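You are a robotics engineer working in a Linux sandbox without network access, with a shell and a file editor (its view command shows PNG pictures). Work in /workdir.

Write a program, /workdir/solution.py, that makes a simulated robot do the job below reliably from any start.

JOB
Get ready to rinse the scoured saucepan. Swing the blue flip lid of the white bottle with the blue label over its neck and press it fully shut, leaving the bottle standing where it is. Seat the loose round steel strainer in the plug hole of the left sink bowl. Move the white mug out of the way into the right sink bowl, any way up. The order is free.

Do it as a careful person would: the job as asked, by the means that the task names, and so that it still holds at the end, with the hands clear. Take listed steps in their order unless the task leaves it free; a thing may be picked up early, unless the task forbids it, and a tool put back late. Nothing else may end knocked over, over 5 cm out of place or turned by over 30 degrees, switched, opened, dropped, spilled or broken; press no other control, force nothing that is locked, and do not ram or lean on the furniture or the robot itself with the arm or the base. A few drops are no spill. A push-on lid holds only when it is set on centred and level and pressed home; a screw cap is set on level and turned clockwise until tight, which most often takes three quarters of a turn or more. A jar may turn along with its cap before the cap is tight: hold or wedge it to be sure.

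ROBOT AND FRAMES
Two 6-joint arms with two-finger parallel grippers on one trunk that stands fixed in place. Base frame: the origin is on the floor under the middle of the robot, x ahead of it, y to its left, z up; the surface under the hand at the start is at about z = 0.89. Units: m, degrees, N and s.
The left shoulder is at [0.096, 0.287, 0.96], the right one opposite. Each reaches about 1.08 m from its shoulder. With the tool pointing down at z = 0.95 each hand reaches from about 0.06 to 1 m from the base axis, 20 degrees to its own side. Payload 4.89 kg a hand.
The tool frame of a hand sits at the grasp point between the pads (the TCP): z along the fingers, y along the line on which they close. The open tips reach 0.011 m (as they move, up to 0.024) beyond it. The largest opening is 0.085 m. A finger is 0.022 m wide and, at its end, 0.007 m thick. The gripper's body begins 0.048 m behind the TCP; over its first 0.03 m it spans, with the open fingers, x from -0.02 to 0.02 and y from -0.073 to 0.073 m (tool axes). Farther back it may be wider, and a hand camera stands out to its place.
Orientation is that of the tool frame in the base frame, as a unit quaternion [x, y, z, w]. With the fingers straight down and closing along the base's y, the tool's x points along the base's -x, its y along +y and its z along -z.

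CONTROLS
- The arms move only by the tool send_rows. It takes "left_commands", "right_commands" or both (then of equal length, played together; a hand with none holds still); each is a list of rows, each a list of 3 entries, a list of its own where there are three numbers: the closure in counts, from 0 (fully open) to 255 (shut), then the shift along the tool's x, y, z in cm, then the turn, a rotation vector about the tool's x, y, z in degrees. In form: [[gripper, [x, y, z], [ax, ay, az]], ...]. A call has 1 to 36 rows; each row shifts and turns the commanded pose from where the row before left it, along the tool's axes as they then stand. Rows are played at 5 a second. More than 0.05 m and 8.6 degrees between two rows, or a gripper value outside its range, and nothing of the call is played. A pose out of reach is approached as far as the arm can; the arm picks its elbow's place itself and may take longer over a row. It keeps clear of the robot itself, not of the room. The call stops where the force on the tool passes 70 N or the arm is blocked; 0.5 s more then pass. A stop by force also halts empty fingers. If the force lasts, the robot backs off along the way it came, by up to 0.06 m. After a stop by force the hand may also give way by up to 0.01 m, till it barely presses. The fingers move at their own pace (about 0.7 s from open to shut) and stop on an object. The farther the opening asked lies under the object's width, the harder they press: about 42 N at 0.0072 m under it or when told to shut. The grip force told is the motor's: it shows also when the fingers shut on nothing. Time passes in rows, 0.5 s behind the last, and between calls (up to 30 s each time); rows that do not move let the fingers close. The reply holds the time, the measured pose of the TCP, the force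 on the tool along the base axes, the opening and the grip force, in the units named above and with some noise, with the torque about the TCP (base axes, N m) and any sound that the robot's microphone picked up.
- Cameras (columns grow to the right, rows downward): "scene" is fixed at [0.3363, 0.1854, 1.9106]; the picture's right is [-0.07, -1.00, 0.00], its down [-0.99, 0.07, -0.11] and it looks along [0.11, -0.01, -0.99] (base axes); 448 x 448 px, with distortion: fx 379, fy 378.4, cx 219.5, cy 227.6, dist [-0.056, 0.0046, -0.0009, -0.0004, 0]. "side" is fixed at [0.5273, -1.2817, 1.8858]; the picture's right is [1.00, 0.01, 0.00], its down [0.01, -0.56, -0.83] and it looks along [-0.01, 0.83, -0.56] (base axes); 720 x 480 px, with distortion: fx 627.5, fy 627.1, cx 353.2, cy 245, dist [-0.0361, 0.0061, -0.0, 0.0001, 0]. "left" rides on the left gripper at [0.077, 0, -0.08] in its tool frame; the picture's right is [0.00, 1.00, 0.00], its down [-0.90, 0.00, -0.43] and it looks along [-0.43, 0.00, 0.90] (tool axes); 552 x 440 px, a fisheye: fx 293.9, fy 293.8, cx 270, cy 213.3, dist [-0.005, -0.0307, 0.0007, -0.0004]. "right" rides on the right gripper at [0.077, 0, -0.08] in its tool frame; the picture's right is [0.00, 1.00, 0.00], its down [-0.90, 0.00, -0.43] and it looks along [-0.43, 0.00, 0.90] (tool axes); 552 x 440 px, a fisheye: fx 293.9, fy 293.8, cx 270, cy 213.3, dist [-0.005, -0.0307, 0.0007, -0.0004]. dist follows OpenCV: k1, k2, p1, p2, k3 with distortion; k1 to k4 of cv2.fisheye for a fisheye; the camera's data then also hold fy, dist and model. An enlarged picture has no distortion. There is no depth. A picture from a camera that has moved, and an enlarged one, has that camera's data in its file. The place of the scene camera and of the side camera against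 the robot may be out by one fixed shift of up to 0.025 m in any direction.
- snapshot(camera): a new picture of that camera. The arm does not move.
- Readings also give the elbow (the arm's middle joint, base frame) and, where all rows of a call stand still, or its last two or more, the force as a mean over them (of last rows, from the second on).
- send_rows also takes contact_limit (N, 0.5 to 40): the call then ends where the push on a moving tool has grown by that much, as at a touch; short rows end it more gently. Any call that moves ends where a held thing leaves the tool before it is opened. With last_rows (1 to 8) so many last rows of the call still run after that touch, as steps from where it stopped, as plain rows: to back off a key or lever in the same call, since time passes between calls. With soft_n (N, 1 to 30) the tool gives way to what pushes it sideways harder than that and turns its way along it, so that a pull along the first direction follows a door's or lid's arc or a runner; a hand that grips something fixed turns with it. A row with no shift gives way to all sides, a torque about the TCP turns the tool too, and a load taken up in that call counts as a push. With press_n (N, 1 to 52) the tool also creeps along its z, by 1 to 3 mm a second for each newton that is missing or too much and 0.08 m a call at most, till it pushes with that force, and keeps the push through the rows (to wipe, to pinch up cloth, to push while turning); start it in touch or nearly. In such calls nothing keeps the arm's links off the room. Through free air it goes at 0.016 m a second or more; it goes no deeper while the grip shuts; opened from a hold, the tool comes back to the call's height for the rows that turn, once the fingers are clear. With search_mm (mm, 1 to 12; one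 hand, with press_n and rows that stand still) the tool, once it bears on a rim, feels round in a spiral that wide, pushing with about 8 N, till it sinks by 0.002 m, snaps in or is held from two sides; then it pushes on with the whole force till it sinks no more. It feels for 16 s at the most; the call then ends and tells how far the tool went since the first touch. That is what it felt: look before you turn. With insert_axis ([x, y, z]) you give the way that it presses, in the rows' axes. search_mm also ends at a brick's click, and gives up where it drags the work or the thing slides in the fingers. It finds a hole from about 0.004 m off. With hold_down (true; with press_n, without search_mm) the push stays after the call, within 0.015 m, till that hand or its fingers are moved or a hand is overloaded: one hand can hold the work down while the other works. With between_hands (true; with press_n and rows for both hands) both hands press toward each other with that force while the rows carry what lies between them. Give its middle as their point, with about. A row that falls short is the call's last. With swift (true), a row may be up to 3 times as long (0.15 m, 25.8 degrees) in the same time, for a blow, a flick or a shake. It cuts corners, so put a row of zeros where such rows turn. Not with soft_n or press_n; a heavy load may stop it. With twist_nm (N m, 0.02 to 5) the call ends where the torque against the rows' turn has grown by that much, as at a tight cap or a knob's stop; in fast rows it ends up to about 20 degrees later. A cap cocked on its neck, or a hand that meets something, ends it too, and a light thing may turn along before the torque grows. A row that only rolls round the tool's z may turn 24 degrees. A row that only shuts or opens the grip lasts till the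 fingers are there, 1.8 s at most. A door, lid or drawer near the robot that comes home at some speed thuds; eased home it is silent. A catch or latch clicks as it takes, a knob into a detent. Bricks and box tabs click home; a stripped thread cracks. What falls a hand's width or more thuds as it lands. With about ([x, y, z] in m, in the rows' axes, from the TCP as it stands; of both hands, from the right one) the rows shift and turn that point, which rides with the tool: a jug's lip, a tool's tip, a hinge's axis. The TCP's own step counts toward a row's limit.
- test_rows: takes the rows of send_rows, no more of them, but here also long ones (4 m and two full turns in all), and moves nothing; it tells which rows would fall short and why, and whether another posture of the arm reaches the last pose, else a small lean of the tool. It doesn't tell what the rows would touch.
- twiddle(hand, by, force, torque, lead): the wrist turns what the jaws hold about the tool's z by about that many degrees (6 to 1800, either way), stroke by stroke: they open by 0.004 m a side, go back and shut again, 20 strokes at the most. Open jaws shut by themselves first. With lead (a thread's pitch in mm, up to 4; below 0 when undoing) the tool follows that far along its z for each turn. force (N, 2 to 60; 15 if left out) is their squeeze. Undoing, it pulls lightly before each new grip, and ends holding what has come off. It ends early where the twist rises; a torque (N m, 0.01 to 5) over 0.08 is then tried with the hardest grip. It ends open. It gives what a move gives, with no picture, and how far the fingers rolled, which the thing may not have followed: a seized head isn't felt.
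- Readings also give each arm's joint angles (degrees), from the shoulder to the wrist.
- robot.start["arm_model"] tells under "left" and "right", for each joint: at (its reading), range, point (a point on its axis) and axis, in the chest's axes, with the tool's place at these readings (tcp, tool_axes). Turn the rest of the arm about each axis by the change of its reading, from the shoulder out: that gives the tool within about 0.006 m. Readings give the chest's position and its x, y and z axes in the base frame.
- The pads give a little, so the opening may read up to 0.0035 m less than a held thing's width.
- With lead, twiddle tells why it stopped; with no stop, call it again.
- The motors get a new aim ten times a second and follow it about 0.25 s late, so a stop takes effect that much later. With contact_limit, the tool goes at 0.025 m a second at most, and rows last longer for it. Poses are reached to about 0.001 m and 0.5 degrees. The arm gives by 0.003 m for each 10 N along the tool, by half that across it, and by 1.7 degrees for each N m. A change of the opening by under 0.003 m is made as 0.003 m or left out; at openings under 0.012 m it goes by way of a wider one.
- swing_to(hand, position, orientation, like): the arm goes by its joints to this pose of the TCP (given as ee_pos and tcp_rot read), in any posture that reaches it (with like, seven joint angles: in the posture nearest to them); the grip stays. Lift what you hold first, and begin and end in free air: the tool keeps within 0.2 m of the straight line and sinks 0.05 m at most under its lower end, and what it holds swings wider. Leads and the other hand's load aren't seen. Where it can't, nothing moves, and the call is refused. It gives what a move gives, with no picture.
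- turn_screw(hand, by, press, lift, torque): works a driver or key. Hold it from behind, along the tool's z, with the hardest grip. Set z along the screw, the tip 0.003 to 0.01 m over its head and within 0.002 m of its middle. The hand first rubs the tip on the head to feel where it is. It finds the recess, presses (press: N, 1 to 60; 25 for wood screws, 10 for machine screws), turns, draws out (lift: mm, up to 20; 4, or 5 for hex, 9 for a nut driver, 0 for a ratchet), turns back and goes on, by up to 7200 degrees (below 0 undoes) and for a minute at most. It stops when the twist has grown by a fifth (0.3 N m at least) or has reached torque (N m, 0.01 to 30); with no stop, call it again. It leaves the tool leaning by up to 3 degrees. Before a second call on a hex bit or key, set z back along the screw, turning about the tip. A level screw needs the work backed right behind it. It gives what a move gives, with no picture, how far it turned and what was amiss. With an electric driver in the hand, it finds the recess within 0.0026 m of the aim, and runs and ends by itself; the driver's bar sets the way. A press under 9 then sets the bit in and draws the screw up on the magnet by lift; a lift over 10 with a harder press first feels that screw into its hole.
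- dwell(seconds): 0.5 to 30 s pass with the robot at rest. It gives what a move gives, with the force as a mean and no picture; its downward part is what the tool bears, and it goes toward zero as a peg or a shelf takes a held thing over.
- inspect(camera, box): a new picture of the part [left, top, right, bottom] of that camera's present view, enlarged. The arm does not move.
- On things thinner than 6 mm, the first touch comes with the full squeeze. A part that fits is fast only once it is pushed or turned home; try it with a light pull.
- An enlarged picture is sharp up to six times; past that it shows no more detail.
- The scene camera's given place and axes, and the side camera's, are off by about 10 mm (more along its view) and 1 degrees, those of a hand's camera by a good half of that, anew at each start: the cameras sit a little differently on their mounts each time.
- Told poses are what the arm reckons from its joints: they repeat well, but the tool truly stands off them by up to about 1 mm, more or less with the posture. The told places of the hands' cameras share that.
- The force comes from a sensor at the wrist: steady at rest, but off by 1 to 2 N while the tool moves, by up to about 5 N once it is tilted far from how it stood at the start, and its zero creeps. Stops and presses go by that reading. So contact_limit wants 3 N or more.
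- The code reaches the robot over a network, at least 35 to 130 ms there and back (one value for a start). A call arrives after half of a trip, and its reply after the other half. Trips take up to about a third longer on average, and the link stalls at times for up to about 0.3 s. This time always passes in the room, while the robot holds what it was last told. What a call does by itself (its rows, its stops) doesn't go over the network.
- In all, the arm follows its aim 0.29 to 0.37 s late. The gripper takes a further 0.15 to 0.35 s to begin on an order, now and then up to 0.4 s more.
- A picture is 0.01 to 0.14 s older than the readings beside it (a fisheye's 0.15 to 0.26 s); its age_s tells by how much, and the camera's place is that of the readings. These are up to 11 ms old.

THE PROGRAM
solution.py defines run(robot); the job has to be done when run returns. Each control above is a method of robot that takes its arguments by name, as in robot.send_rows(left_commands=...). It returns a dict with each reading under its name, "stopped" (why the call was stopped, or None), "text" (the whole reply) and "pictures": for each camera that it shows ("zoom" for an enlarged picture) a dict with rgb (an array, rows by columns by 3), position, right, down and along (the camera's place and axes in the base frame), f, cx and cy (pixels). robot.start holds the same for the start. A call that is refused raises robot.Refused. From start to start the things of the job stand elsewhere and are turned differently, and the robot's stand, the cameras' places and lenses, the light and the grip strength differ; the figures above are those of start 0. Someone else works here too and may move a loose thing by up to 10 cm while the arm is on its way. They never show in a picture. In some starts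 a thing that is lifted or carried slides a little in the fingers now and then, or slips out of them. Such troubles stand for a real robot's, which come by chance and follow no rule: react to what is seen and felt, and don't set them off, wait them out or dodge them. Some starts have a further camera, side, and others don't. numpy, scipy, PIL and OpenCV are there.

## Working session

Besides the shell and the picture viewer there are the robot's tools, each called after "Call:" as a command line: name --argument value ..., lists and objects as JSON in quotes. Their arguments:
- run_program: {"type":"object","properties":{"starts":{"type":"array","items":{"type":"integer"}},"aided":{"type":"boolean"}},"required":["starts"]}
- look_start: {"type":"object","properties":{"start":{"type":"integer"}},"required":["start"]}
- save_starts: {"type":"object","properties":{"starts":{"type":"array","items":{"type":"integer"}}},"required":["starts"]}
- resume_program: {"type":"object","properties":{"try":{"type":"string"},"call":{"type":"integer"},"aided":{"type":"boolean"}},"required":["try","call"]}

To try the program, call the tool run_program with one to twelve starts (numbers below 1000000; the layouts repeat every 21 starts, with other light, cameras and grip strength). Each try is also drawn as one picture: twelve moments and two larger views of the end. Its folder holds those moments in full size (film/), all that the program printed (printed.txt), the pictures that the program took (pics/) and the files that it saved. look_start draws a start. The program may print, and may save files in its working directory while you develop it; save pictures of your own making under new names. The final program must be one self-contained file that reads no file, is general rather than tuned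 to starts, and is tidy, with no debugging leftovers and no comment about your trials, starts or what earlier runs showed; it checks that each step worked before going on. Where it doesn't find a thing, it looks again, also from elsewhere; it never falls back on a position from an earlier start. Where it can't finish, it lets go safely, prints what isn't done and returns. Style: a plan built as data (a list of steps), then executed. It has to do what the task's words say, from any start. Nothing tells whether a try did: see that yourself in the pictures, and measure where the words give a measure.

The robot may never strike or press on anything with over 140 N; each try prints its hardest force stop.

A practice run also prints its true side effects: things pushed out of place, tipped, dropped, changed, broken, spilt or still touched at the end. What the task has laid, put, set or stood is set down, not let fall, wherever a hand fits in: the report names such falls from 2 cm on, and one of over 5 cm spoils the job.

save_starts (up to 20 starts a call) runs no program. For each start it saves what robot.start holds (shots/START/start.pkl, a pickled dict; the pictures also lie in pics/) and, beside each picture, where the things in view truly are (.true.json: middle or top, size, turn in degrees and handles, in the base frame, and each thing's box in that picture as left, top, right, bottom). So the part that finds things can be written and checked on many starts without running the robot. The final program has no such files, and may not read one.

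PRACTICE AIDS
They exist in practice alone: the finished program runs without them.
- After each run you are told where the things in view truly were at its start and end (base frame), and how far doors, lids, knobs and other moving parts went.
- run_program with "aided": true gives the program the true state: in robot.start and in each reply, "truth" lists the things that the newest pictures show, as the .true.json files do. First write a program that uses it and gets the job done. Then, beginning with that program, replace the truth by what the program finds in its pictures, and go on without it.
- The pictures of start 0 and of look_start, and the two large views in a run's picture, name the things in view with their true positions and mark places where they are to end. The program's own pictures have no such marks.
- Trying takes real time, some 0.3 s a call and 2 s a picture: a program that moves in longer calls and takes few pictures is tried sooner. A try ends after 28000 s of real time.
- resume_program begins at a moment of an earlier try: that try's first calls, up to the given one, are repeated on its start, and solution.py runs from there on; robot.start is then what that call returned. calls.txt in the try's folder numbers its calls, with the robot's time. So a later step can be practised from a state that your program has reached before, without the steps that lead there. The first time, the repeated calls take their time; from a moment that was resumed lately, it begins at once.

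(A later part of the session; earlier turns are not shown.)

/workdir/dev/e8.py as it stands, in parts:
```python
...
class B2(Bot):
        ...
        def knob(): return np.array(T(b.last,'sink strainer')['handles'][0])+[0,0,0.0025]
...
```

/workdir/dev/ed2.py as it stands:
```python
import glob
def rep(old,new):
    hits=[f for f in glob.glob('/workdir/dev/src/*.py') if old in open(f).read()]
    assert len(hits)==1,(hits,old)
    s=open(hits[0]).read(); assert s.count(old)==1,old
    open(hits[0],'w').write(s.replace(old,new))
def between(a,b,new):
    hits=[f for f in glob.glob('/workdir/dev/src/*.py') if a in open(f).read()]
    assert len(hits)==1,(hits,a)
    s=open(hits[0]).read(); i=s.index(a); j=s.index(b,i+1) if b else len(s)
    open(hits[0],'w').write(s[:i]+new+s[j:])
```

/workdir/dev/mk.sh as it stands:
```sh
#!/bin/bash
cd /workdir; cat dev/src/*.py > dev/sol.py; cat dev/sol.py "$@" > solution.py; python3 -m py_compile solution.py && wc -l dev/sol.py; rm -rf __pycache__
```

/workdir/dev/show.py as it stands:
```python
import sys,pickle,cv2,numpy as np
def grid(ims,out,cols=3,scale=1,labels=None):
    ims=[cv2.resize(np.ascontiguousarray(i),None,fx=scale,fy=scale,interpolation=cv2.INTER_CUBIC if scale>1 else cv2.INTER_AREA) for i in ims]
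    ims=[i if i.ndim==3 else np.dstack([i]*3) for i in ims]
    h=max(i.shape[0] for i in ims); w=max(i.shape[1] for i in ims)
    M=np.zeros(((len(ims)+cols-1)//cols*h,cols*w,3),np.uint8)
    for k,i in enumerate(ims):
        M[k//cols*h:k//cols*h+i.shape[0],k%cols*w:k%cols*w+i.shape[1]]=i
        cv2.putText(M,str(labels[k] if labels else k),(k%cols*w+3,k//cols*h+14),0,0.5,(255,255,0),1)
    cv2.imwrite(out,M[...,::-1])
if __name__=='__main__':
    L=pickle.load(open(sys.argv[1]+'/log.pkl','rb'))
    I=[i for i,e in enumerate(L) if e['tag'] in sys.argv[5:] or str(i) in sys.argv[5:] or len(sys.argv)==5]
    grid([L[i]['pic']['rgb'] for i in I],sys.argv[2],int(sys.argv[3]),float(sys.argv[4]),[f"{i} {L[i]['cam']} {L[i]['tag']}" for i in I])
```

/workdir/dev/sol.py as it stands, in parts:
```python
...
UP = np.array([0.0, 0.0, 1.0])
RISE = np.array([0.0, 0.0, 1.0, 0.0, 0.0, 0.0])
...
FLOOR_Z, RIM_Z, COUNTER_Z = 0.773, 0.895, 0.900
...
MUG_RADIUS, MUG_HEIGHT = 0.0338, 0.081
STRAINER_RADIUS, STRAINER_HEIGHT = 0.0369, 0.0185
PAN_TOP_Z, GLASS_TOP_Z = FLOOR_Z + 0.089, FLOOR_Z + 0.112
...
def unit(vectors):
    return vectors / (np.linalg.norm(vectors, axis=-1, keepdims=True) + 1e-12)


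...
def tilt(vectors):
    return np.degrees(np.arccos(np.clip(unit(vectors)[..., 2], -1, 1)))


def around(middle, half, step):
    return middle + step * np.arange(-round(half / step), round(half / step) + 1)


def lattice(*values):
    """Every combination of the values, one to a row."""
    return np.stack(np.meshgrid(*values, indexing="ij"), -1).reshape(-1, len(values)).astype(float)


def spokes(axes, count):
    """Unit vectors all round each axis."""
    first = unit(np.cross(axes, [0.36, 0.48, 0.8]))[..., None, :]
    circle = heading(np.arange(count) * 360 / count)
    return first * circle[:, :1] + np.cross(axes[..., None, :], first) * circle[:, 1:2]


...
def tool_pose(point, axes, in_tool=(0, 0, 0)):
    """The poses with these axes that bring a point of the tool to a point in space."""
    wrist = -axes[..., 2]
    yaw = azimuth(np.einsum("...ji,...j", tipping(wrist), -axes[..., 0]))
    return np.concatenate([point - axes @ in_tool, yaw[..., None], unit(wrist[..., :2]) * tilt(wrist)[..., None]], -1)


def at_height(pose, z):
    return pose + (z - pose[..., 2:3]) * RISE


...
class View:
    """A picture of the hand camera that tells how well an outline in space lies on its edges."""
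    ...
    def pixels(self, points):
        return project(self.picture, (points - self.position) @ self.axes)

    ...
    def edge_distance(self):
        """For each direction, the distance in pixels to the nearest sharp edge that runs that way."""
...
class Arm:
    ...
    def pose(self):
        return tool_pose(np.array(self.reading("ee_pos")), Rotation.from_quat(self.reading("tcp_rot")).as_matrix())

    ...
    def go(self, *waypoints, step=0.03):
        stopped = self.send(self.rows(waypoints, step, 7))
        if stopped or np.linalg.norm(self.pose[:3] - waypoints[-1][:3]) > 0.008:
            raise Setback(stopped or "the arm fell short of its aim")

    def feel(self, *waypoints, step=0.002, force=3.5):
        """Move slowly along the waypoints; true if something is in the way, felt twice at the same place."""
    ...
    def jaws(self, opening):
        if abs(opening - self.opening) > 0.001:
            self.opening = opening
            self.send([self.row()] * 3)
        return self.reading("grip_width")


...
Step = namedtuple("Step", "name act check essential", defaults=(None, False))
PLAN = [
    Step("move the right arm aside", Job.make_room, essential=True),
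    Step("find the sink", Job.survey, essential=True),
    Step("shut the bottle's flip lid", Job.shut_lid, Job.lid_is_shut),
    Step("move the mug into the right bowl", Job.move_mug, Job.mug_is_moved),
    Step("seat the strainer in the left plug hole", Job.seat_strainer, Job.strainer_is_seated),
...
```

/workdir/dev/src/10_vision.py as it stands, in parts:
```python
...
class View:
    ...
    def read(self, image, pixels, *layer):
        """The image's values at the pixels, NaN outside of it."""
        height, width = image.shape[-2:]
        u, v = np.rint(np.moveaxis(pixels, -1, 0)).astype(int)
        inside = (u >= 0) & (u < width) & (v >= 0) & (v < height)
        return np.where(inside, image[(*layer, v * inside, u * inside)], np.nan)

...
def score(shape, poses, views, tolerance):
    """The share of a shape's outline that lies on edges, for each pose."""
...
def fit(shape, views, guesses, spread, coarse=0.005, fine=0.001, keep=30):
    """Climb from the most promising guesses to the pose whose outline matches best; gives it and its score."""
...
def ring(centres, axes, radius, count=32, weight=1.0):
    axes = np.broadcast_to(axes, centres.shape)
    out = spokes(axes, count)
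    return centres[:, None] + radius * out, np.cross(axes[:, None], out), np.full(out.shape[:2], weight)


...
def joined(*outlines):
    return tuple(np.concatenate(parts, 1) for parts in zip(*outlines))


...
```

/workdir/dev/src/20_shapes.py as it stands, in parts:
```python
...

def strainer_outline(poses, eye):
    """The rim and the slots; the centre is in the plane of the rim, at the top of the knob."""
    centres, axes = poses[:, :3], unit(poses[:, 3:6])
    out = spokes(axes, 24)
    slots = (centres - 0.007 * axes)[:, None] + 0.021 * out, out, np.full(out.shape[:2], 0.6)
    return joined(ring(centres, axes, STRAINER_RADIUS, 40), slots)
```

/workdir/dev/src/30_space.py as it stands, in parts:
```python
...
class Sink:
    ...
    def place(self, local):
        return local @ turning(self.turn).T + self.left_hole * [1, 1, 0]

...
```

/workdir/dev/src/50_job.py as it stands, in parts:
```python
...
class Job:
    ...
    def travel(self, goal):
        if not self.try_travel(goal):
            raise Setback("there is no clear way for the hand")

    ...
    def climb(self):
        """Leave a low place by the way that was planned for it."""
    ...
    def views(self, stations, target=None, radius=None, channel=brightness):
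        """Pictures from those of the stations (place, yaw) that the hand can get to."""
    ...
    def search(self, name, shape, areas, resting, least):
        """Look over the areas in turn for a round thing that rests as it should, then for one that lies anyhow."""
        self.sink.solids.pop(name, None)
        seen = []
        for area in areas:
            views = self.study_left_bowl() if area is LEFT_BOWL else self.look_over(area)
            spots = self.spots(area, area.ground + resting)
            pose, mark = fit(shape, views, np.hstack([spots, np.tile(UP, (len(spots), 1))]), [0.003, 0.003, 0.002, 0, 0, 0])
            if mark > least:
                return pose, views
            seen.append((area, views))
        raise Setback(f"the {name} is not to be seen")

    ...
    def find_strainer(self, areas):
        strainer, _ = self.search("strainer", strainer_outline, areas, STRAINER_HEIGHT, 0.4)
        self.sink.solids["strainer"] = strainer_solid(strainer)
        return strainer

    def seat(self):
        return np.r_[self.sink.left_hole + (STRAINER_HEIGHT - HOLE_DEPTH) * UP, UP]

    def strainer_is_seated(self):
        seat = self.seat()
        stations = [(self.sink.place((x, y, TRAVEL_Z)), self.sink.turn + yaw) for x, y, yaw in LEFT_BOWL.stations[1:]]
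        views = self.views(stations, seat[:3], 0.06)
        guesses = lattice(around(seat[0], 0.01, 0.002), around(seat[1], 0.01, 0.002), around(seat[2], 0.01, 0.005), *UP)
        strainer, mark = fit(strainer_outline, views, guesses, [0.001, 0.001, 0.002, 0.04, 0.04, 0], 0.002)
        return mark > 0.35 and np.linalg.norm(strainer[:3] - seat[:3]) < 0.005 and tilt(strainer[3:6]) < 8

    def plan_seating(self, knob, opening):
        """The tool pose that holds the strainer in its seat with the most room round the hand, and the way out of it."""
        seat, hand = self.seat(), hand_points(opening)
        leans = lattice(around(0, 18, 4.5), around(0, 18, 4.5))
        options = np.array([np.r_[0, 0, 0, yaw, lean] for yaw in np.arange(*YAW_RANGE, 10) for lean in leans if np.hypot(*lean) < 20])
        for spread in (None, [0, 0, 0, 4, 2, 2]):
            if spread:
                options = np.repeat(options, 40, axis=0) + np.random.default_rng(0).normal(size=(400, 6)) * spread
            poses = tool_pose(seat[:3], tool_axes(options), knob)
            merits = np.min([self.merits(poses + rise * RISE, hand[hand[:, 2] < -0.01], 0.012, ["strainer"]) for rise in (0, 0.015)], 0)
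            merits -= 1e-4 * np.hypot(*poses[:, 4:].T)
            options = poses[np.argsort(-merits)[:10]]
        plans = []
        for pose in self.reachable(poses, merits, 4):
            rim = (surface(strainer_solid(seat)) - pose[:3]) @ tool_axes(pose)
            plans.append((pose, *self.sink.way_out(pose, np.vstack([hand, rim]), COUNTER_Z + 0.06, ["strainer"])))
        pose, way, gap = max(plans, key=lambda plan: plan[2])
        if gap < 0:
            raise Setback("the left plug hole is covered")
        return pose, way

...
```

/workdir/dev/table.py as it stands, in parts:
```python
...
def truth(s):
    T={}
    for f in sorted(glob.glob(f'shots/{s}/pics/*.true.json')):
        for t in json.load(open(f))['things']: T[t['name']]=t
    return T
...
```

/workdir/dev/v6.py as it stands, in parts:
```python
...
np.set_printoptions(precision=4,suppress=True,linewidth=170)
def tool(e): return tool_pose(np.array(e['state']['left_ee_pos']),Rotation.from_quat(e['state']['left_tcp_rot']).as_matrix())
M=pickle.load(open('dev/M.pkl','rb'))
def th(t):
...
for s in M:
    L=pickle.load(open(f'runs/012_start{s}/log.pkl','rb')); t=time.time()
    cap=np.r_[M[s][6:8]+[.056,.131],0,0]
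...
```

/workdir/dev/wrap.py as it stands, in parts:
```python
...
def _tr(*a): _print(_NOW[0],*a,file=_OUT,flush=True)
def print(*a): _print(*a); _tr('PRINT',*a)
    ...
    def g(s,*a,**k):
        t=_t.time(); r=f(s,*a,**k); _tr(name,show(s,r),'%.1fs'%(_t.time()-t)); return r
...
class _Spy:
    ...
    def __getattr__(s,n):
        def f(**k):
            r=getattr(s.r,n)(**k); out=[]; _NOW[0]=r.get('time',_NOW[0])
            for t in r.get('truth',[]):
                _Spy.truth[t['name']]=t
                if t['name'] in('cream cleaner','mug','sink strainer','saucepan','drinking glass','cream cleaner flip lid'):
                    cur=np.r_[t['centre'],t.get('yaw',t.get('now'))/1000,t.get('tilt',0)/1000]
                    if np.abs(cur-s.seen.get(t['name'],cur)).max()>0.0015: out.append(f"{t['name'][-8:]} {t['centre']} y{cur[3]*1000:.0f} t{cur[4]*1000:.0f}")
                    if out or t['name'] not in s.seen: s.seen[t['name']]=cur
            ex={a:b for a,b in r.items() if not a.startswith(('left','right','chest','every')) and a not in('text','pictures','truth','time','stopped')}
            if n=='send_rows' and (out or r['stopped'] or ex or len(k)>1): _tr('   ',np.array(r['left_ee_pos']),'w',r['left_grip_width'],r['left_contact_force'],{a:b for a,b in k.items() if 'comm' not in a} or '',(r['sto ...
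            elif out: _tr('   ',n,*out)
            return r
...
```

```bash
cd /workdir && for s in 17 9; do grep -vE 'study_left|way_out|sight_hole' runs/014_start$s/trace.txt | cut -c1-190 | sed 's/the row.s line, as far along as the tool got/TOUCH/' | awk -v s=$s 's==9 || /strainer|PRINT/'; echo; done
```

```text
245.9 fit search strainer_outline [30, 31] [0.323  0.3175 0.9204 0.     0.     1.    ] 0.65 0.4s
255.6 fit confirm strainer_outline [32] [0.3276 0.3182 0.9204 0.     0.     1.    ] 0.52 0.1s
255.6 PRINT seat the strainer in the left plug hole: the strainer is not where it was
291.5 fit search strainer_outline [36, 37] [0.3237 0.3181 0.9191 0.     0.     1.    ] 0.63 0.4s
301.0 fit confirm strainer_outline [38] [0.3286 0.3184 0.9191 0.     0.     1.    ] 0.54 0.1s
301.0 PRINT seat the strainer in the left plug hole: the strainer is not where it was
336.9 fit search strainer_outline [42, 43] [0.3236 0.3182 0.9195 0.     0.     1.    ] 0.64 0.4s
346.5 fit confirm strainer_outline [44] [0.3281 0.318  0.9195 0.     0.     1.    ] 0.57 0.2s
346.5 PRINT seat the strainer in the left plug hole: the strainer is not where it was
382.5 fit search strainer_outline [48, 49] [0.3241 0.3157 0.9227 0.     0.     1.    ] 0.67 0.4s
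392.1 fit confirm strainer_outline [50] [0.324  0.3192 0.9227 0.     0.     1.    ] 0.5 0.1s
439.4 fit strainer_is_seated strainer_outline [51, 52] [ 0.5852  0.3813  0.7589 -0.0282 -0.0181  1.    ] 0.67 0.3s
439.4 PRINT seat the strainer in the left plug hole: its check does not hold
473.4 fit search strainer_outline [56, 57] [0.3404 0.2757 0.9181 0.     0.     1.    ] 0.12 0.4s
488.0 fit search strainer_outline [58, 59, 60] [0.5836 0.3819 0.7848 0.     0.     1.    ] 0.45 0.3s
503.4 fit confirm strainer_outline [61] [0.5714 0.3761 0.7848 0.     0.     1.    ] 0.42 0.1s
503.4 PRINT seat the strainer in the left plug hole: the strainer is not where it was
513.0 PRINT Not done: seat the strainer in the left plug hole

7.9 fit survey hole_outline [0] [ 0.5863 -0.1094  0.7594] 0.98 0.2s
24.0 calibrate (array([ 0.5826, -0.1123,  0.773 ]), array([-4.2582, -1.8156,  3.0184]), array([-0.3647, -0.4879,  0.1989, -0.0608, -0.005 ])) 0.0s
52.7 fit spot_cap flip_cap_outline [7, 8, 9] [  0.6406   0.0183   0.9768  -0.0508 119.5265] 0.61 3.1s
70.0 calibrate (array([ 0.5838, -0.1115,  0.773 ]), array([-2.6458, -0.8481,  2.0153]), array([-0.2982, -0.6405, -0.0501,  0.1016, -0.051 ])) 0.0s
85.7 fit find_cap flip_cap_outline [13, 14, 15] [  0.6401   0.0194   0.9793  -0.0402 120.814 ] 0.72 2.4s
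93.6 fit confirm flip_cap_outline [16] [  0.6405   0.0191   0.9793  -0.0402 120.814 ] 0.66 0.7s
97.3     [0.7152 0.0194 1.0167] w 0.0 [0.1, 0.1, 0.2] {'contact_limit': 3.5}  
105.3     [0.632  0.0199 1.0214] w 0.0 [0.0, 0.5, 0.0]    flip lid [0.641, 0.02, 0.988] y14 t0
109.4     [0.6353 0.0195 1.0142] w 0.0 [0.1, 0.4, 1.0] {'contact_limit': 3.5}  TOUCH {'stopped in row 13 (left hand)': "the force on the tool changed b
110.8     [0.6356 0.0195 1.0142] w 0.0 [-1.0, 0.4, 1.4] {'contact_limit': 3.5}  TOUCH {'stopped in row 4 (left hand)': "the force on the tool changed b
112.6     [0.6353 0.0193 1.0134] w 0.0 [-1.8, 0.9, 9.7] {'press_n': 10}  
114.3     [0.6361 0.019  1.0119] w 0.0 [-2.6, 1.7, 20.6] {'press_n': 20}  {'heard': 'click'} flip lid [0.641, 0.02, 0.983] y-0 t0
131.1 fit find_cap flip_cap_outline [17, 18, 19] [ 0.6404  0.0195  0.9789  4.8606 -0.7456] 0.6 2.3s
147.7 fit search mug_outline [20, 21, 22] [0.5133 0.2409 0.8124 0.     0.     1.    ] 0.68 0.6s
147.7 reachable [ 0.5133  0.2409  0.8309 48.1301 -0.     -0.    ] 1.4s
147.7 reachable [ 0.5311  0.0077  0.832  48.1301 -0.     -0.    ] 0.7s
162.8 fit confirm mug_outline [23] [0.5139 0.2421 0.8124 0.     0.     1.    ] 0.71 0.3s
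167.8     [0.5135 0.2423 0.831 ] w 0.0793 [-0.2, -0.2, 0.1] {'contact_limit': 3.5}  
174.1     [0.5137 0.2426 0.9834] w 0.0681 [0.0, 0.0, -2.7]    mug [0.507, 0.254, 0.947] y97 t180
178.5     [0.5311 0.0064 0.9829] w 0.0681 [-0.4, 0.9, -2.0]    mug [0.524, 0.018, 0.946] y97 t179
181.0     [0.5309 0.0081 0.8776] w 0.0681 [0.1, 0.4, -2.0]    mug [0.525, 0.02, 0.841] y97 t180
184.6     [0.5306 0.0082 0.8529] w 0.0676 [0.1, 0.6, -1.4] {'contact_limit': 3.5}  TOUCH {'stopped in row 15 (left hand)': "the force on the tool chang
185.8     [0.5306 0.0082 0.853 ] w 0.0676 [0.3, 0.1, -1.9] {'contact_limit': 3.5}  TOUCH {'stopped in row 3 (left hand)': "the force on the tool change
207.1 fit search mug_outline [24, 25, 26] [0.5262 0.0015 0.8123 0.     0.     1.    ] 0.75 0.7s
221.5 reachable [  0.5787   0.3878   0.7841  44.5313 -13.5523  12.1914] 2.0s
237.4 fit search strainer_outline [30, 31] [0.3221 0.3166 0.9188 0.     0.     1.    ] 0.68 0.4s
237.4 reachable [  0.3181   0.3203   0.9354  44.5313 -13.5523  12.1914] 0.4s
246.6 fit confirm strainer_outline [32] [0.3277 0.3179 0.9188 0.     0.     1.    ] 0.53 0.1s
246.6 PRINT seat the strainer in the left plug hole: the strainer is not where it was
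265.3 reachable [  0.5792   0.3876   0.7841  44.5313 -13.5523  12.1914] 1.8s
281.2 fit search strainer_outline [36, 37] [0.3222 0.3174 0.9172 0.     0.     1.    ] 0.64 0.4s
281.2 reachable [  0.3181   0.3211   0.9338  44.5313 -13.5523  12.1914] 0.3s
290.6 fit confirm strainer_outline [38] [0.3283 0.3193 0.9172 0.     0.     1.    ] 0.53 0.1s
290.6 PRINT seat the strainer in the left plug hole: the strainer is not where it was
309.7 reachable [ 0.5822  0.3873  0.7846 60.4762 -2.659  11.3953] 1.8s
325.5 fit search strainer_outline [42, 43] [0.3223 0.3148 0.9198 0.     0.     1.    ] 0.64 0.4s
325.5 reachable [ 0.3215  0.3183  0.9369 60.4762 -2.659  11.3953] 0.4s
334.2 fit confirm strainer_outline [44] [0.3232 0.3162 0.9198 0.     0.     1.    ] 0.47 0.2s
339.2     [0.3225 0.3194 0.9342] w 0.0247 [-0.1, 0.5, 1.5] {'contact_limit': 3}  TOUCH {'stopped in row 21 (left hand)': "the force on the tool changed
340.3     [0.3225 0.3193 0.9339] w 0.0247 [-0.3, 0.1, 1.3] {'contact_limit': 3}  TOUCH {'stopped in row 3 (left hand)': "the force on the tool changed 
342.1     [0.3222 0.3196 0.9346] w 0.012 [-1.7, 0.9, 3.2]    strainer [0.324, 0.318, 0.911] y-94 t4
344.2     [0.3222 0.3192 0.976 ] w 0.0117 [-1.1, 0.2, -1.0]    strainer [0.325, 0.317, 0.949] y-97 t8
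349.4     [0.5892 0.405  0.9608] w 0.0117 [-0.7, 0.6, 0.1]    strainer [0.593, 0.405, 0.933] y-96 t9
357.4     [0.5825 0.3873 0.7983] w 0.0112 [-0.5, 0.5, -0.1] {'contact_limit': 3.5}   strainer [0.586, 0.384, 0.767] y-97 t8
359.0     [0.5824 0.387  0.7919] w 0.0117 [0.1, 0.3, 0.9] {'contact_limit': 3.5}  TOUCH {'stopped in row 6 (left hand)': "the force on the tool changed
360.1     [0.5826 0.387  0.7918] w 0.0117 [-0.3, 0.2, 0.6] {'contact_limit': 3.5}  TOUCH {'stopped in row 3 (left hand)': "the force on the tool change
361.8     [0.5826 0.3871 0.7918] w 0.0185 [-0.7, 0.2, 0.6]    strainer [0.585, 0.385, 0.759] y-96 t0
379.7 fit strainer_is_seated strainer_outline [45, 46] [ 0.5854  0.3854  0.7648 -0.1408 -0.0181  1.    ] 0.61 0.3s
379.7 PRINT seat the strainer in the left plug hole: its check does not hold
396.9 reachable [  0.5792   0.3876   0.7841  44.5313 -13.5523  12.1914] 1.9s
412.4 fit search strainer_outline [50, 51] [0.3412 0.3109 0.9135 0.     0.     1.    ] 0.11 0.4s
426.3 fit search strainer_outline [52, 53, 54] [0.5851 0.385  0.7785 0.     0.     1.    ] 0.57 0.3s
426.3 reachable [  0.5811   0.3887   0.7951  44.5313 -13.5523  12.1914] 1.0s
441.2 fit confirm strainer_outline [55] [0.5795 0.3862 0.7785 0.     0.     1.    ] 0.34 0.1s
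441.2 PRINT seat the strainer in the left plug hole: the strainer is not where it was
462.1 reachable [ 0.5823  0.3876  0.7846 60.4762 -2.659  11.3953] 1.8s
477.9 fit search strainer_outline [59, 60] [0.4152 0.1253 0.91   0.     0.     1.    ] 0.11 0.4s
491.8 fit search strainer_outline [61, 62, 63] [0.5839 0.3841 0.7806 0.     0.     1.    ] 0.54 0.3s
491.8 reachable [ 0.5831  0.3876  0.7978 60.4762 -2.659  11.3953] 0.9s
507.1 fit confirm strainer_outline [64] [0.5819 0.3775 0.7806 0.     0.     1.    ] 0.39 0.1s
507.1 PRINT seat the strainer in the left plug hole: the strainer is not where it was
517.0 PRINT Not done: seat the strainer in the left plug hole
517.0 real 513.2739055156708 cpu 50.45489453
```

```bash
cd /workdir && cat > dev/ov.py <<'E'
import sys,time; sys.path.insert(0,'/workdir/dev')
from show import *
from sol import *
np.set_printoptions(precision=4,suppress=True,linewidth=170)
_C={}
def LOG(r):
    if r not in _C: _C[r]=pickle.load(open(f'/workdir/runs/{r}/log.pkl','rb'))
    return _C[r]
def V(r,i,ch=brightness):
    e=LOG(r)[i]; v=View(e['pic'],e['tool'],e['corr'],ch); v.truth=e['truth']; return v
def draw(v,*sp,edges=True):
    im=v.picture['rgb'].copy()
    if edges: im[v.edge_distance.min(0)==0]=(0,255,0)
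    for (shape,p),c in zip(sp,[(255,0,0),(0,160,255),(255,255,0)]):
        P,T,W=shape(np.array(p,float)[None],v.position)
        for u in v.pixels(P[(W>0)&T.any(-1)]): cv2.circle(im,tuple(np.rint(u).astype(int)),2,c,-1)
    return im
E
cat > dev/v7.py <<'E'
from ov import *
I=[('014_start9',32,[.325,.318,.9185]),('014_start9',44,[.325,.318,.9185]),('014_start17',32,[.325,.318,.9185]),('014_start9',45,[.585,.385,.7675]),('014_start9',46,[.585,.385,.7675]),('014_start17',52,[.584,.385,.7675])]
grid([draw(V(r,i),(strainer_outline,[*p,0,0,1]),edges=k in(1,2,5)) for k,(r,i,p) in enumerate(I)],'dev/a.png',3,.95)
E
python3 dev/v7.py
```

```text
(no output)
```

View /workdir/dev/a.png

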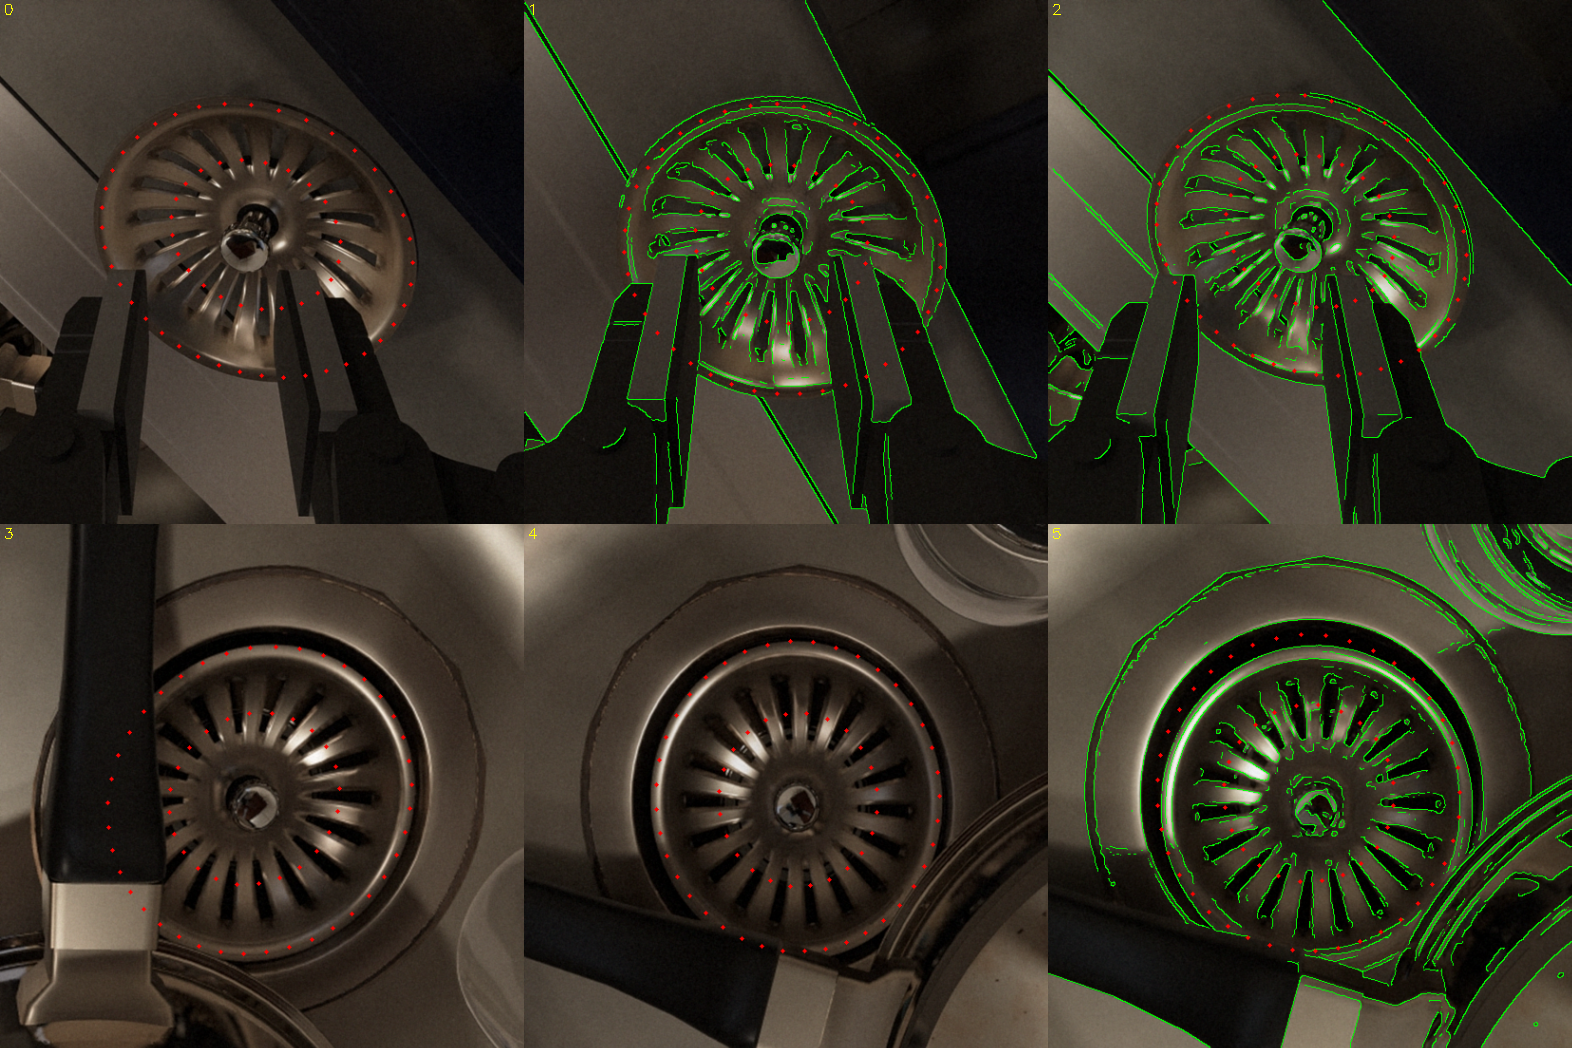

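```bash
cd /workdir && cat > dev/v8.py <<'E'
from ov import *
import pickle
M=pickle.load(open('dev/M.pkl','rb'))
def tool(e): return tool_pose(np.array(e['state']['left_ee_pos']),Rotation.from_quat(e['state']['left_tcp_rot']).as_matrix())
S=[(V('014_start9',i),[.325,.318,.918]) for i in(32,38,44)]+[(V('014_start17',i),[.325,.318,.918]) for i in(32,38,44,50)]+[(V('013_start17',i),[.325,.318,.918]) for i in(45,51)]
S+=[(V('014_start9',i),[.585,.385,.767]) for i in(45,46,55,64)]+[(V('014_start17',i),[.584,.383,.767]) for i in(51,52,61)]
for s in M:
    L=LOG(f'012_start{s}')
    for i in (14,15,16):
        t=[t for t in L[i]['truth'] if t['name']=='sink strainer'] if isinstance(L[i]['truth'],list) else [L[i]['truth']['sink strainer']]
        S.append((View(L[i]['pic'],tool(L[i]),np.r_[M[s][:6],0,0]),[*t[0]['centre'][:2],.918]))
def shp(p,e): return joined(ring(p,UP,.0383,48),ring(p+.001*UP,UP,.0352,24),ring(p+.001*UP,UP,.0055,16))
R=np.arange(.002,.042,.00025); Z=np.arange(.012,-.024,-.0005); G=lattice(Z,R); H=[];H2=[];Cs=[]
for v,c in S:
    p,m=fit(shp,[v],lattice(around(c[0],.003,.0005),around(c[1],.003,.0005),c[2]),[.0003,.0003,0],.001,.0005); print((p-c)[:2]*1000,round(m,2),end='; ')
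    def tang(g,e):
        o=spokes(UP,48); P=p+g[:,None,:1]*UP+g[:,None,1:]*o; return P,np.broadcast_to(np.cross(UP,o),P.shape),np.ones(P.shape[:2])
    def rad(g,e):
        P,T,W=tang(g,e); return P,np.broadcast_to(spokes(UP,48),P.shape),W
    H.append(score(tang,G,[v],.0004).reshape(len(Z),-1)); H2.append(score(rad,G,[v],.001).reshape(len(Z),-1)); Cs.append(p)
pickle.dump([(v.picture,v.tool,v.position,v.axes,c) for (v,_),c in zip(S,Cs)],open('dev/strainer_views.pkl','wb'))
ims=[]
for h in (np.mean(H[:9],0),np.mean(H[9:16],0),np.mean(H[16:],0),np.mean(H2,0)):
    im=cv2.applyColorMap(cv2.resize((h.clip(0,1)*330).clip(0,255).astype(np.uint8),None,fx=4,fy=6,interpolation=0),cv2.COLORMAP_JET)[...,::-1].copy()
    for r in range(5,42,5): x=int((r-2)*16); im[:,x]=200; cv2.putText(im,str(r),(x+2,30),0,.4,(255,255,255))
    for z in range(-20,11,5): y=int((12-z)*12); im[y]=200; cv2.putText(im,str(z),(2,y+12),0,.4,(255,255,255))
    ims.append(im)
grid(ims,'dev/a.png',2,1,['lean','seated','above','radial'])
E
python3 dev/v8.py
```

```text
Traceback (most recent call last):
  File "/workdir/dev/v8.py", line 10, in <module>
    t=[t for t in L[i]['truth'] if t['name']=='sink strainer'] if isinstance(L[i]['truth'],list) else [L[i]['truth']['sink strainer']]
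                                                                             ~~~~^^^^^^^^^
KeyError: 'truth'
```

View /workdir/dev/a.png

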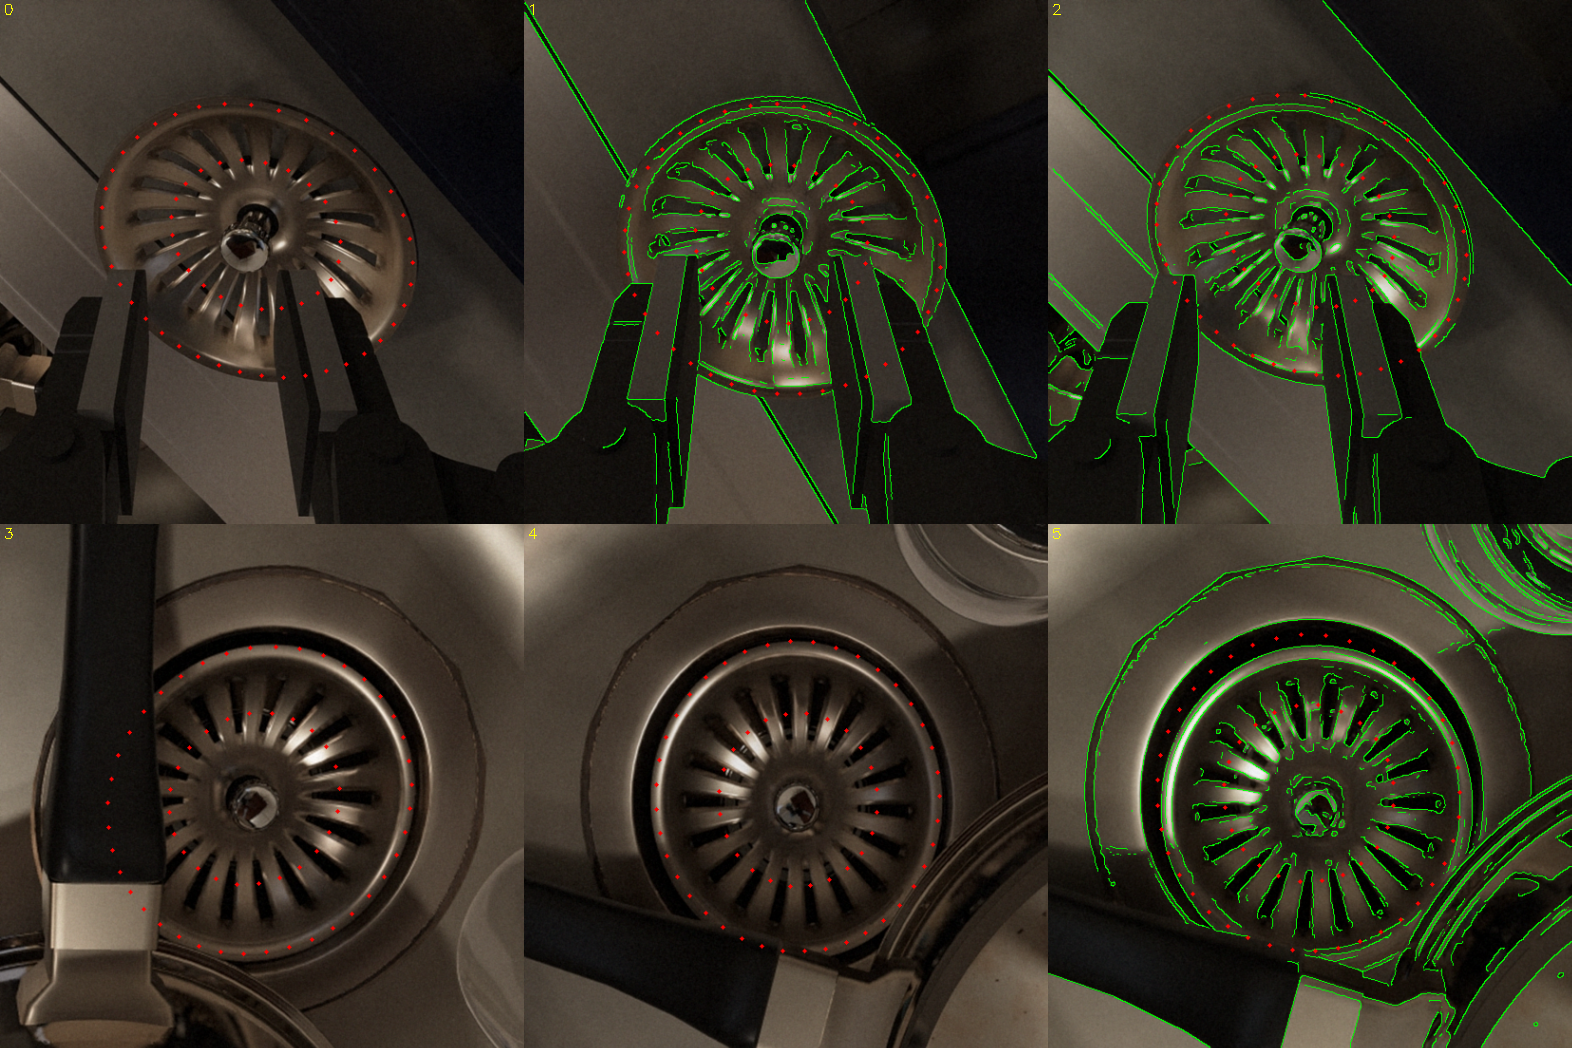

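```bash
cd /workdir && python3 - <<'E'
s=open('dev/v8.py').read()
a=s.index("        t=[t for"); b=s.index("        S.append")
s=s[:a]+"        t=[t for f in glob.glob(f'shots/{s}/pics/*.true.json') for t in (lambda j:j if isinstance(j,list) else j.get('things'))(json.load(open(f))) if t['name']=='sink strainer']\n"+s[b:]
open('dev/v8.py','w').write('import glob,json\n'+s)
E
python3 dev/v8.py
```

```text
[ 0.0852 -0.5606] 0.36; [ 0.0921 -0.8097] 0.38; [-0.0112 -0.4617] 0.4; [0.3597 0.0672] 0.32; [0.592  0.0075] 0.33; [0.9374 0.6881] 0.37; [0.8309 1.3117] 0.36; [0.4623 0.0692] 0.42; [0.3884 0.4501] 0.44; [ 0.2167 -0.8192] 0.49; [-1.0206 -0.9142] 0.6; [0.7668 0.687 ] 0.31; [0.3613 0.3651] 0.44; [ 0.8107 -1.9425] 0.42; [ 0.091  -2.1446] 0.55; [ 1.3022 -0.5703] 0.36; [-0.7737 -1.9673] 0.6; [ 0.0596 -1.2154] 0.43; [-0.9986 -0.4562] 0.53; [-2.4787 -0.7968] 0.62; [-2.7192 -0.2748] 0.46; [-3.195  -1.3638] 0.48; [-0.4726 -0.1646] 0.69; [-0.7908 -0.8597] 0.62; [-0.4026 -0.6963] 0.61; [ 0.6312 -1.2063] 0.56; [-0.7789  0.2504] 0.4; [-1.8979 -1.1769] 0.41; [-1.1362 -1.587 ] 0.56; [0.0171 0.7751] 0.47; [-1.7365  1.6128] 0.46; [-1.6402 -0.6144] 0.5; [-0.2928 -0.481 ] 0.43; [-2.5916 -0.149 ] 0.47; 
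```

View /workdir/dev/a.png

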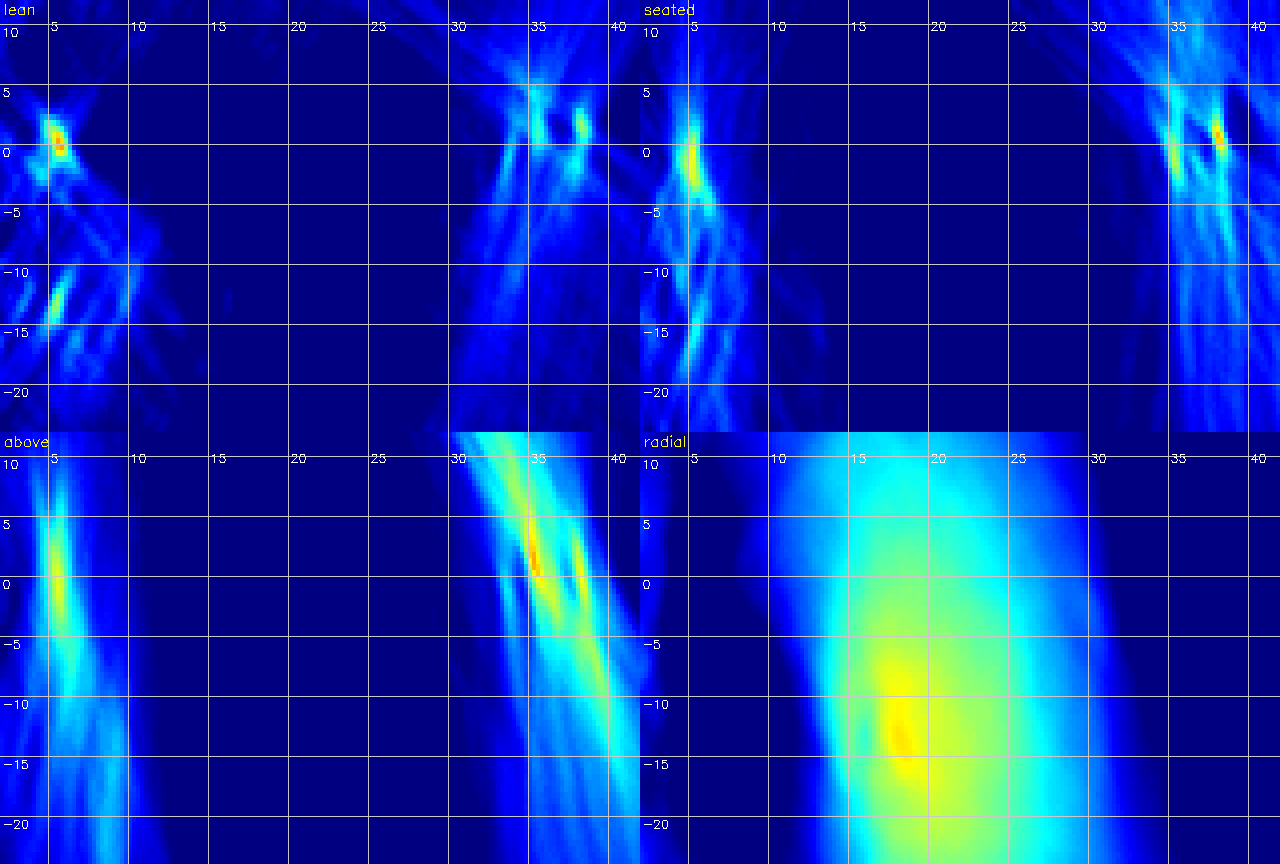

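```bash
cd /workdir/dev && python3 - <<'E'
from ed2 import *
between('def strainer_outline',None,'''def strainer_outline(poses, eye):
    """Both edges of the rim, the knob and the slots; the centre is in the plane of the rim, at the top of the knob."""
    centres, axes = poses[:, :3], unit(poses[:, 3:6])
    out = spokes(axes, 24)
    slots = (centres - 0.013 * axes)[:, None] + 0.02 * out, out, np.ones(out.shape[:2])
    return joined(ring(centres, axes, STRAINER_RADIUS), ring(centres, axes, STRAINER_RADIUS - 0.0029, 20),
                  ring(centres - 0.001 * axes, axes, 0.0055, 14), slots)

''')
rep("0.0369, 0.0185","0.0382, 0.019")
rep("[0.003, 0.003, 0.002, 0, 0, 0])","[0.003, 0.003, 0, 0, 0, 0])")
E
cd .. && dev/mk.sh dev/wrap.py; cat > dev/v9.py <<'E'
from ov import *
for r,far,near in [('014_start9',[(30,31),(36,37),(42,43),(50,51)],(32,38,44)),('014_start17',[(30,31),(36,37),(42,43),(48,49),(56,57)],(32,38,44,50))]:
    for f in far:
        print(r,f,*fit(strainer_outline,[V(r,i) for i in f],lattice(around(.36,.075,.005),around(.3,.26,.005),.919,0,0,1),[.003,.003,0,0,0,0]))
    for i in near:
        print(r,i,*fit(strainer_outline,[V(r,i)],lattice(around(.323,.012,.002),around(.317,.012,.002),.919,0,0,1),[.001,.001,0,0,0,0],.002),*fit(strainer_outline,[V(r,i)],lattice(around(.323,.012,.002),around(.317,.012,.002),.919,0,0,1),[.001,.001,.002,.05,.05,0],.002,.0006))
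for r,f in [('014_start9',(45,46)),('014_start9',(45,46,55)),('014_start9',(45,46,64)),('014_start17',(51,52)),('014_start17',(51,52,61))]:
    vs=[V(r,i) for i in f]
    h,m=fit(hole_outline,vs,lattice(around(.584,.004,.001),around(.384,.004,.001),FLOOR_Z),[.001,.001,0],.002,.0006)
    g=lattice(around(h[0], 0.01, 0.002), around(h[1], 0.01, 0.002), around(.768, 0.01, 0.005), *UP)
    p,k=fit(strainer_outline,vs,g,[0.001, 0.001, 0.002, 0.04, 0.04, 0], 0.002,.0006); print(r,f,h,round(m,2),(p[:3]-h)*1000,tilt(p[3:]).round(1),round(k,2))
E
python3 dev/v9.py
```

```text
1083 dev/sol.py
014_start9 (30, 31) [0.323  0.3169 0.919  0.     0.     1.    ] 0.5056669896391567
014_start9 (36, 37) [0.3236 0.3172 0.919  0.     0.     1.    ] 0.49705721789071844
014_start9 (42, 43) [0.3239 0.3168 0.919  0.     0.     1.    ] 0.5176458891191265
014_start9 (50, 51) [0.2803 0.3335 0.919  0.     0.     1.    ] 0.07648261556032558
014_start9 32 [0.3251 0.3171 0.919  0.     0.     1.    ] 0.5908276485783542 [0.3243 0.3172 0.9211 0.0327 0.0066 1.    ] 0.4932788400667395
014_start9 38 [0.3251 0.3174 0.919  0.     0.     1.    ] 0.5983312569592572 [0.3244 0.3171 0.9208 0.0318 0.0023 1.    ] 0.523467846488835
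014_start9 44 [0.325  0.3178 0.919  0.     0.     1.    ] 0.5844560341452365 [ 0.3249  0.3175  0.9192 -0.0113  0.0242  1.    ] 0.5320975909371365
014_start17 (30, 31) [0.3244 0.3168 0.919  0.     0.     1.    ] 0.5133154228248282
014_start17 (36, 37) [0.3246 0.3165 0.919  0.     0.     1.    ] 0.5111418681149819
014_start17 (42, 43) [0.3251 0.3169 0.919  0.     0.     1.    ] 0.5098720456506204
014_start17 (48, 49) [0.324  0.3171 0.919  0.     0.     1.    ] 0.5021366931457274
014_start17 (56, 57) [0.3393 0.2757 0.919  0.     0.     1.    ] 0.07817999727084368
014_start17 32 [0.3263 0.3182 0.919  0.     0.     1.    ] 0.5384046064432881 [ 0.3253  0.318   0.9212  0.0298 -0.0034  1.    ] 0.5167927076123152
014_start17 38 [0.3262 0.3183 0.919  0.     0.     1.    ] 0.5571930714952896 [ 0.3271  0.3195  0.9167 -0.0282 -0.0316  1.    ] 0.510893708885882
014_start17 44 [0.3261 0.3182 0.919  0.     0.     1.    ] 0.6066709536203453 [ 0.3256  0.3185  0.9199 -0.0091  0.0245  1.    ] 0.5209597749566326
014_start17 50 [0.3261 0.3191 0.919  0.     0.     1.    ] 0.5589082668883468 [0.3245 0.3175 0.9212 0.0011 0.0074 1.    ] 0.5492035511950362
014_start9 (45, 46) [0.5834 0.3845 0.773 ] 0.64 [ 0.9606 -0.6624 -4.3391] 7.6 0.48
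014_start9 (45, 46, 55) [0.5833 0.3845 0.773 ] 0.59 [ 0.9991 -0.4873 -4.296 ] 2.3 0.43
014_start9 (45, 46, 64) [0.5833 0.3845 0.773 ] 0.58 [ 1.2204 -0.5923 -3.1031] 2.2 0.42
014_start17 (51, 52) [0.5847 0.384  0.773 ] 0.66 [-0.499  -2.8893 -3.3806] 4.5 0.52
014_start17 (51, 52, 61) [0.5845 0.3842 0.773 ] 0.52 [-0.2681 -3.0095 -3.8381] 3.8 0.43
```

```bash
cd /workdir/dev && python3 - <<'E'
from ed2 import *
between('        guesses = lattice(around(seat[0]','    def plan_seating','''        guesses = lattice(around(seat[0], 0.01, 0.002), around(seat[1], 0.01, 0.002), *seat[2:])
        strainer, mark = fit(strainer_outline, views, guesses, [0.001, 0.001, 0, 0, 0, 0], 0.002)
        return mark > 0.35 and np.linalg.norm(strainer[:3] - seat[:3]) < 0.0042

''')
rep("STRAINER_HEIGHT, 0.4)","STRAINER_HEIGHT, 0.3)")
E
cat > x1.py <<'E'


def _x(job):
    knob,release=np.array([0,0,.0175]),.0185
    A=job.arm
    seated,way=job.plan_seating(knob,release)
    def st():
        t=_Spy.truth['sink strainer']; return np.array(t['centre']),t
    def looks():
        job.climb()
        stations=[(job.sink.place(p),y) for p,y in [((0.0,0.085,0.96),-100),((-0.11,0.05,0.94),-40),((-0.11,-0.04,0.94),20)]]
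        vs=job.views(stations,job.seat()[:3],.06); _tr('VIEWS',[v.n for v in vs],st()[1]); _tr('seated',job.strainer_is_seated())
    looks()
    for off in [(4,4),(0,9),(9,11),(-7,2),(6,22)]:
        c,t=st(); sh=np.r_[c[:2]-[.584,.385],0,0,0,0]
        A.jaws(.021); job.travel(way[-1]); job.way_up=way
        A.feel(*way[-2::-1],step=.005); A.feel(way[0]+sh,seated+sh-.01*RISE); A.jaws(0)
        o=np.r_[np.array(off)/1000,0,0,0,0]
        A.go(A.pose+.02*RISE,step=.004); A.go(at_height(seated+o,A.pose[2]),step=.004); A.feel(seated+o-.008*RISE); _tr('OFF',off,A.pose-seated); A.jaws(release); looks()
PLAN[2:3]=[]
PLAN[-1:]=[Step('x',_x)]
ATTEMPTS=1
E
cd .. && sed -i "s/'chest','every'/'chest','every','stopped'/; s/(r\['stopped'\] or '')\[-45:\]/('TOUCH' if 'as was asked' in str(r['stopped']) else (r['stopped'] or '')[:70])/" dev/wrap.py && dev/mk.sh dev/wrap.py dev/x1.py
```

```text
1083 dev/sol.py
```

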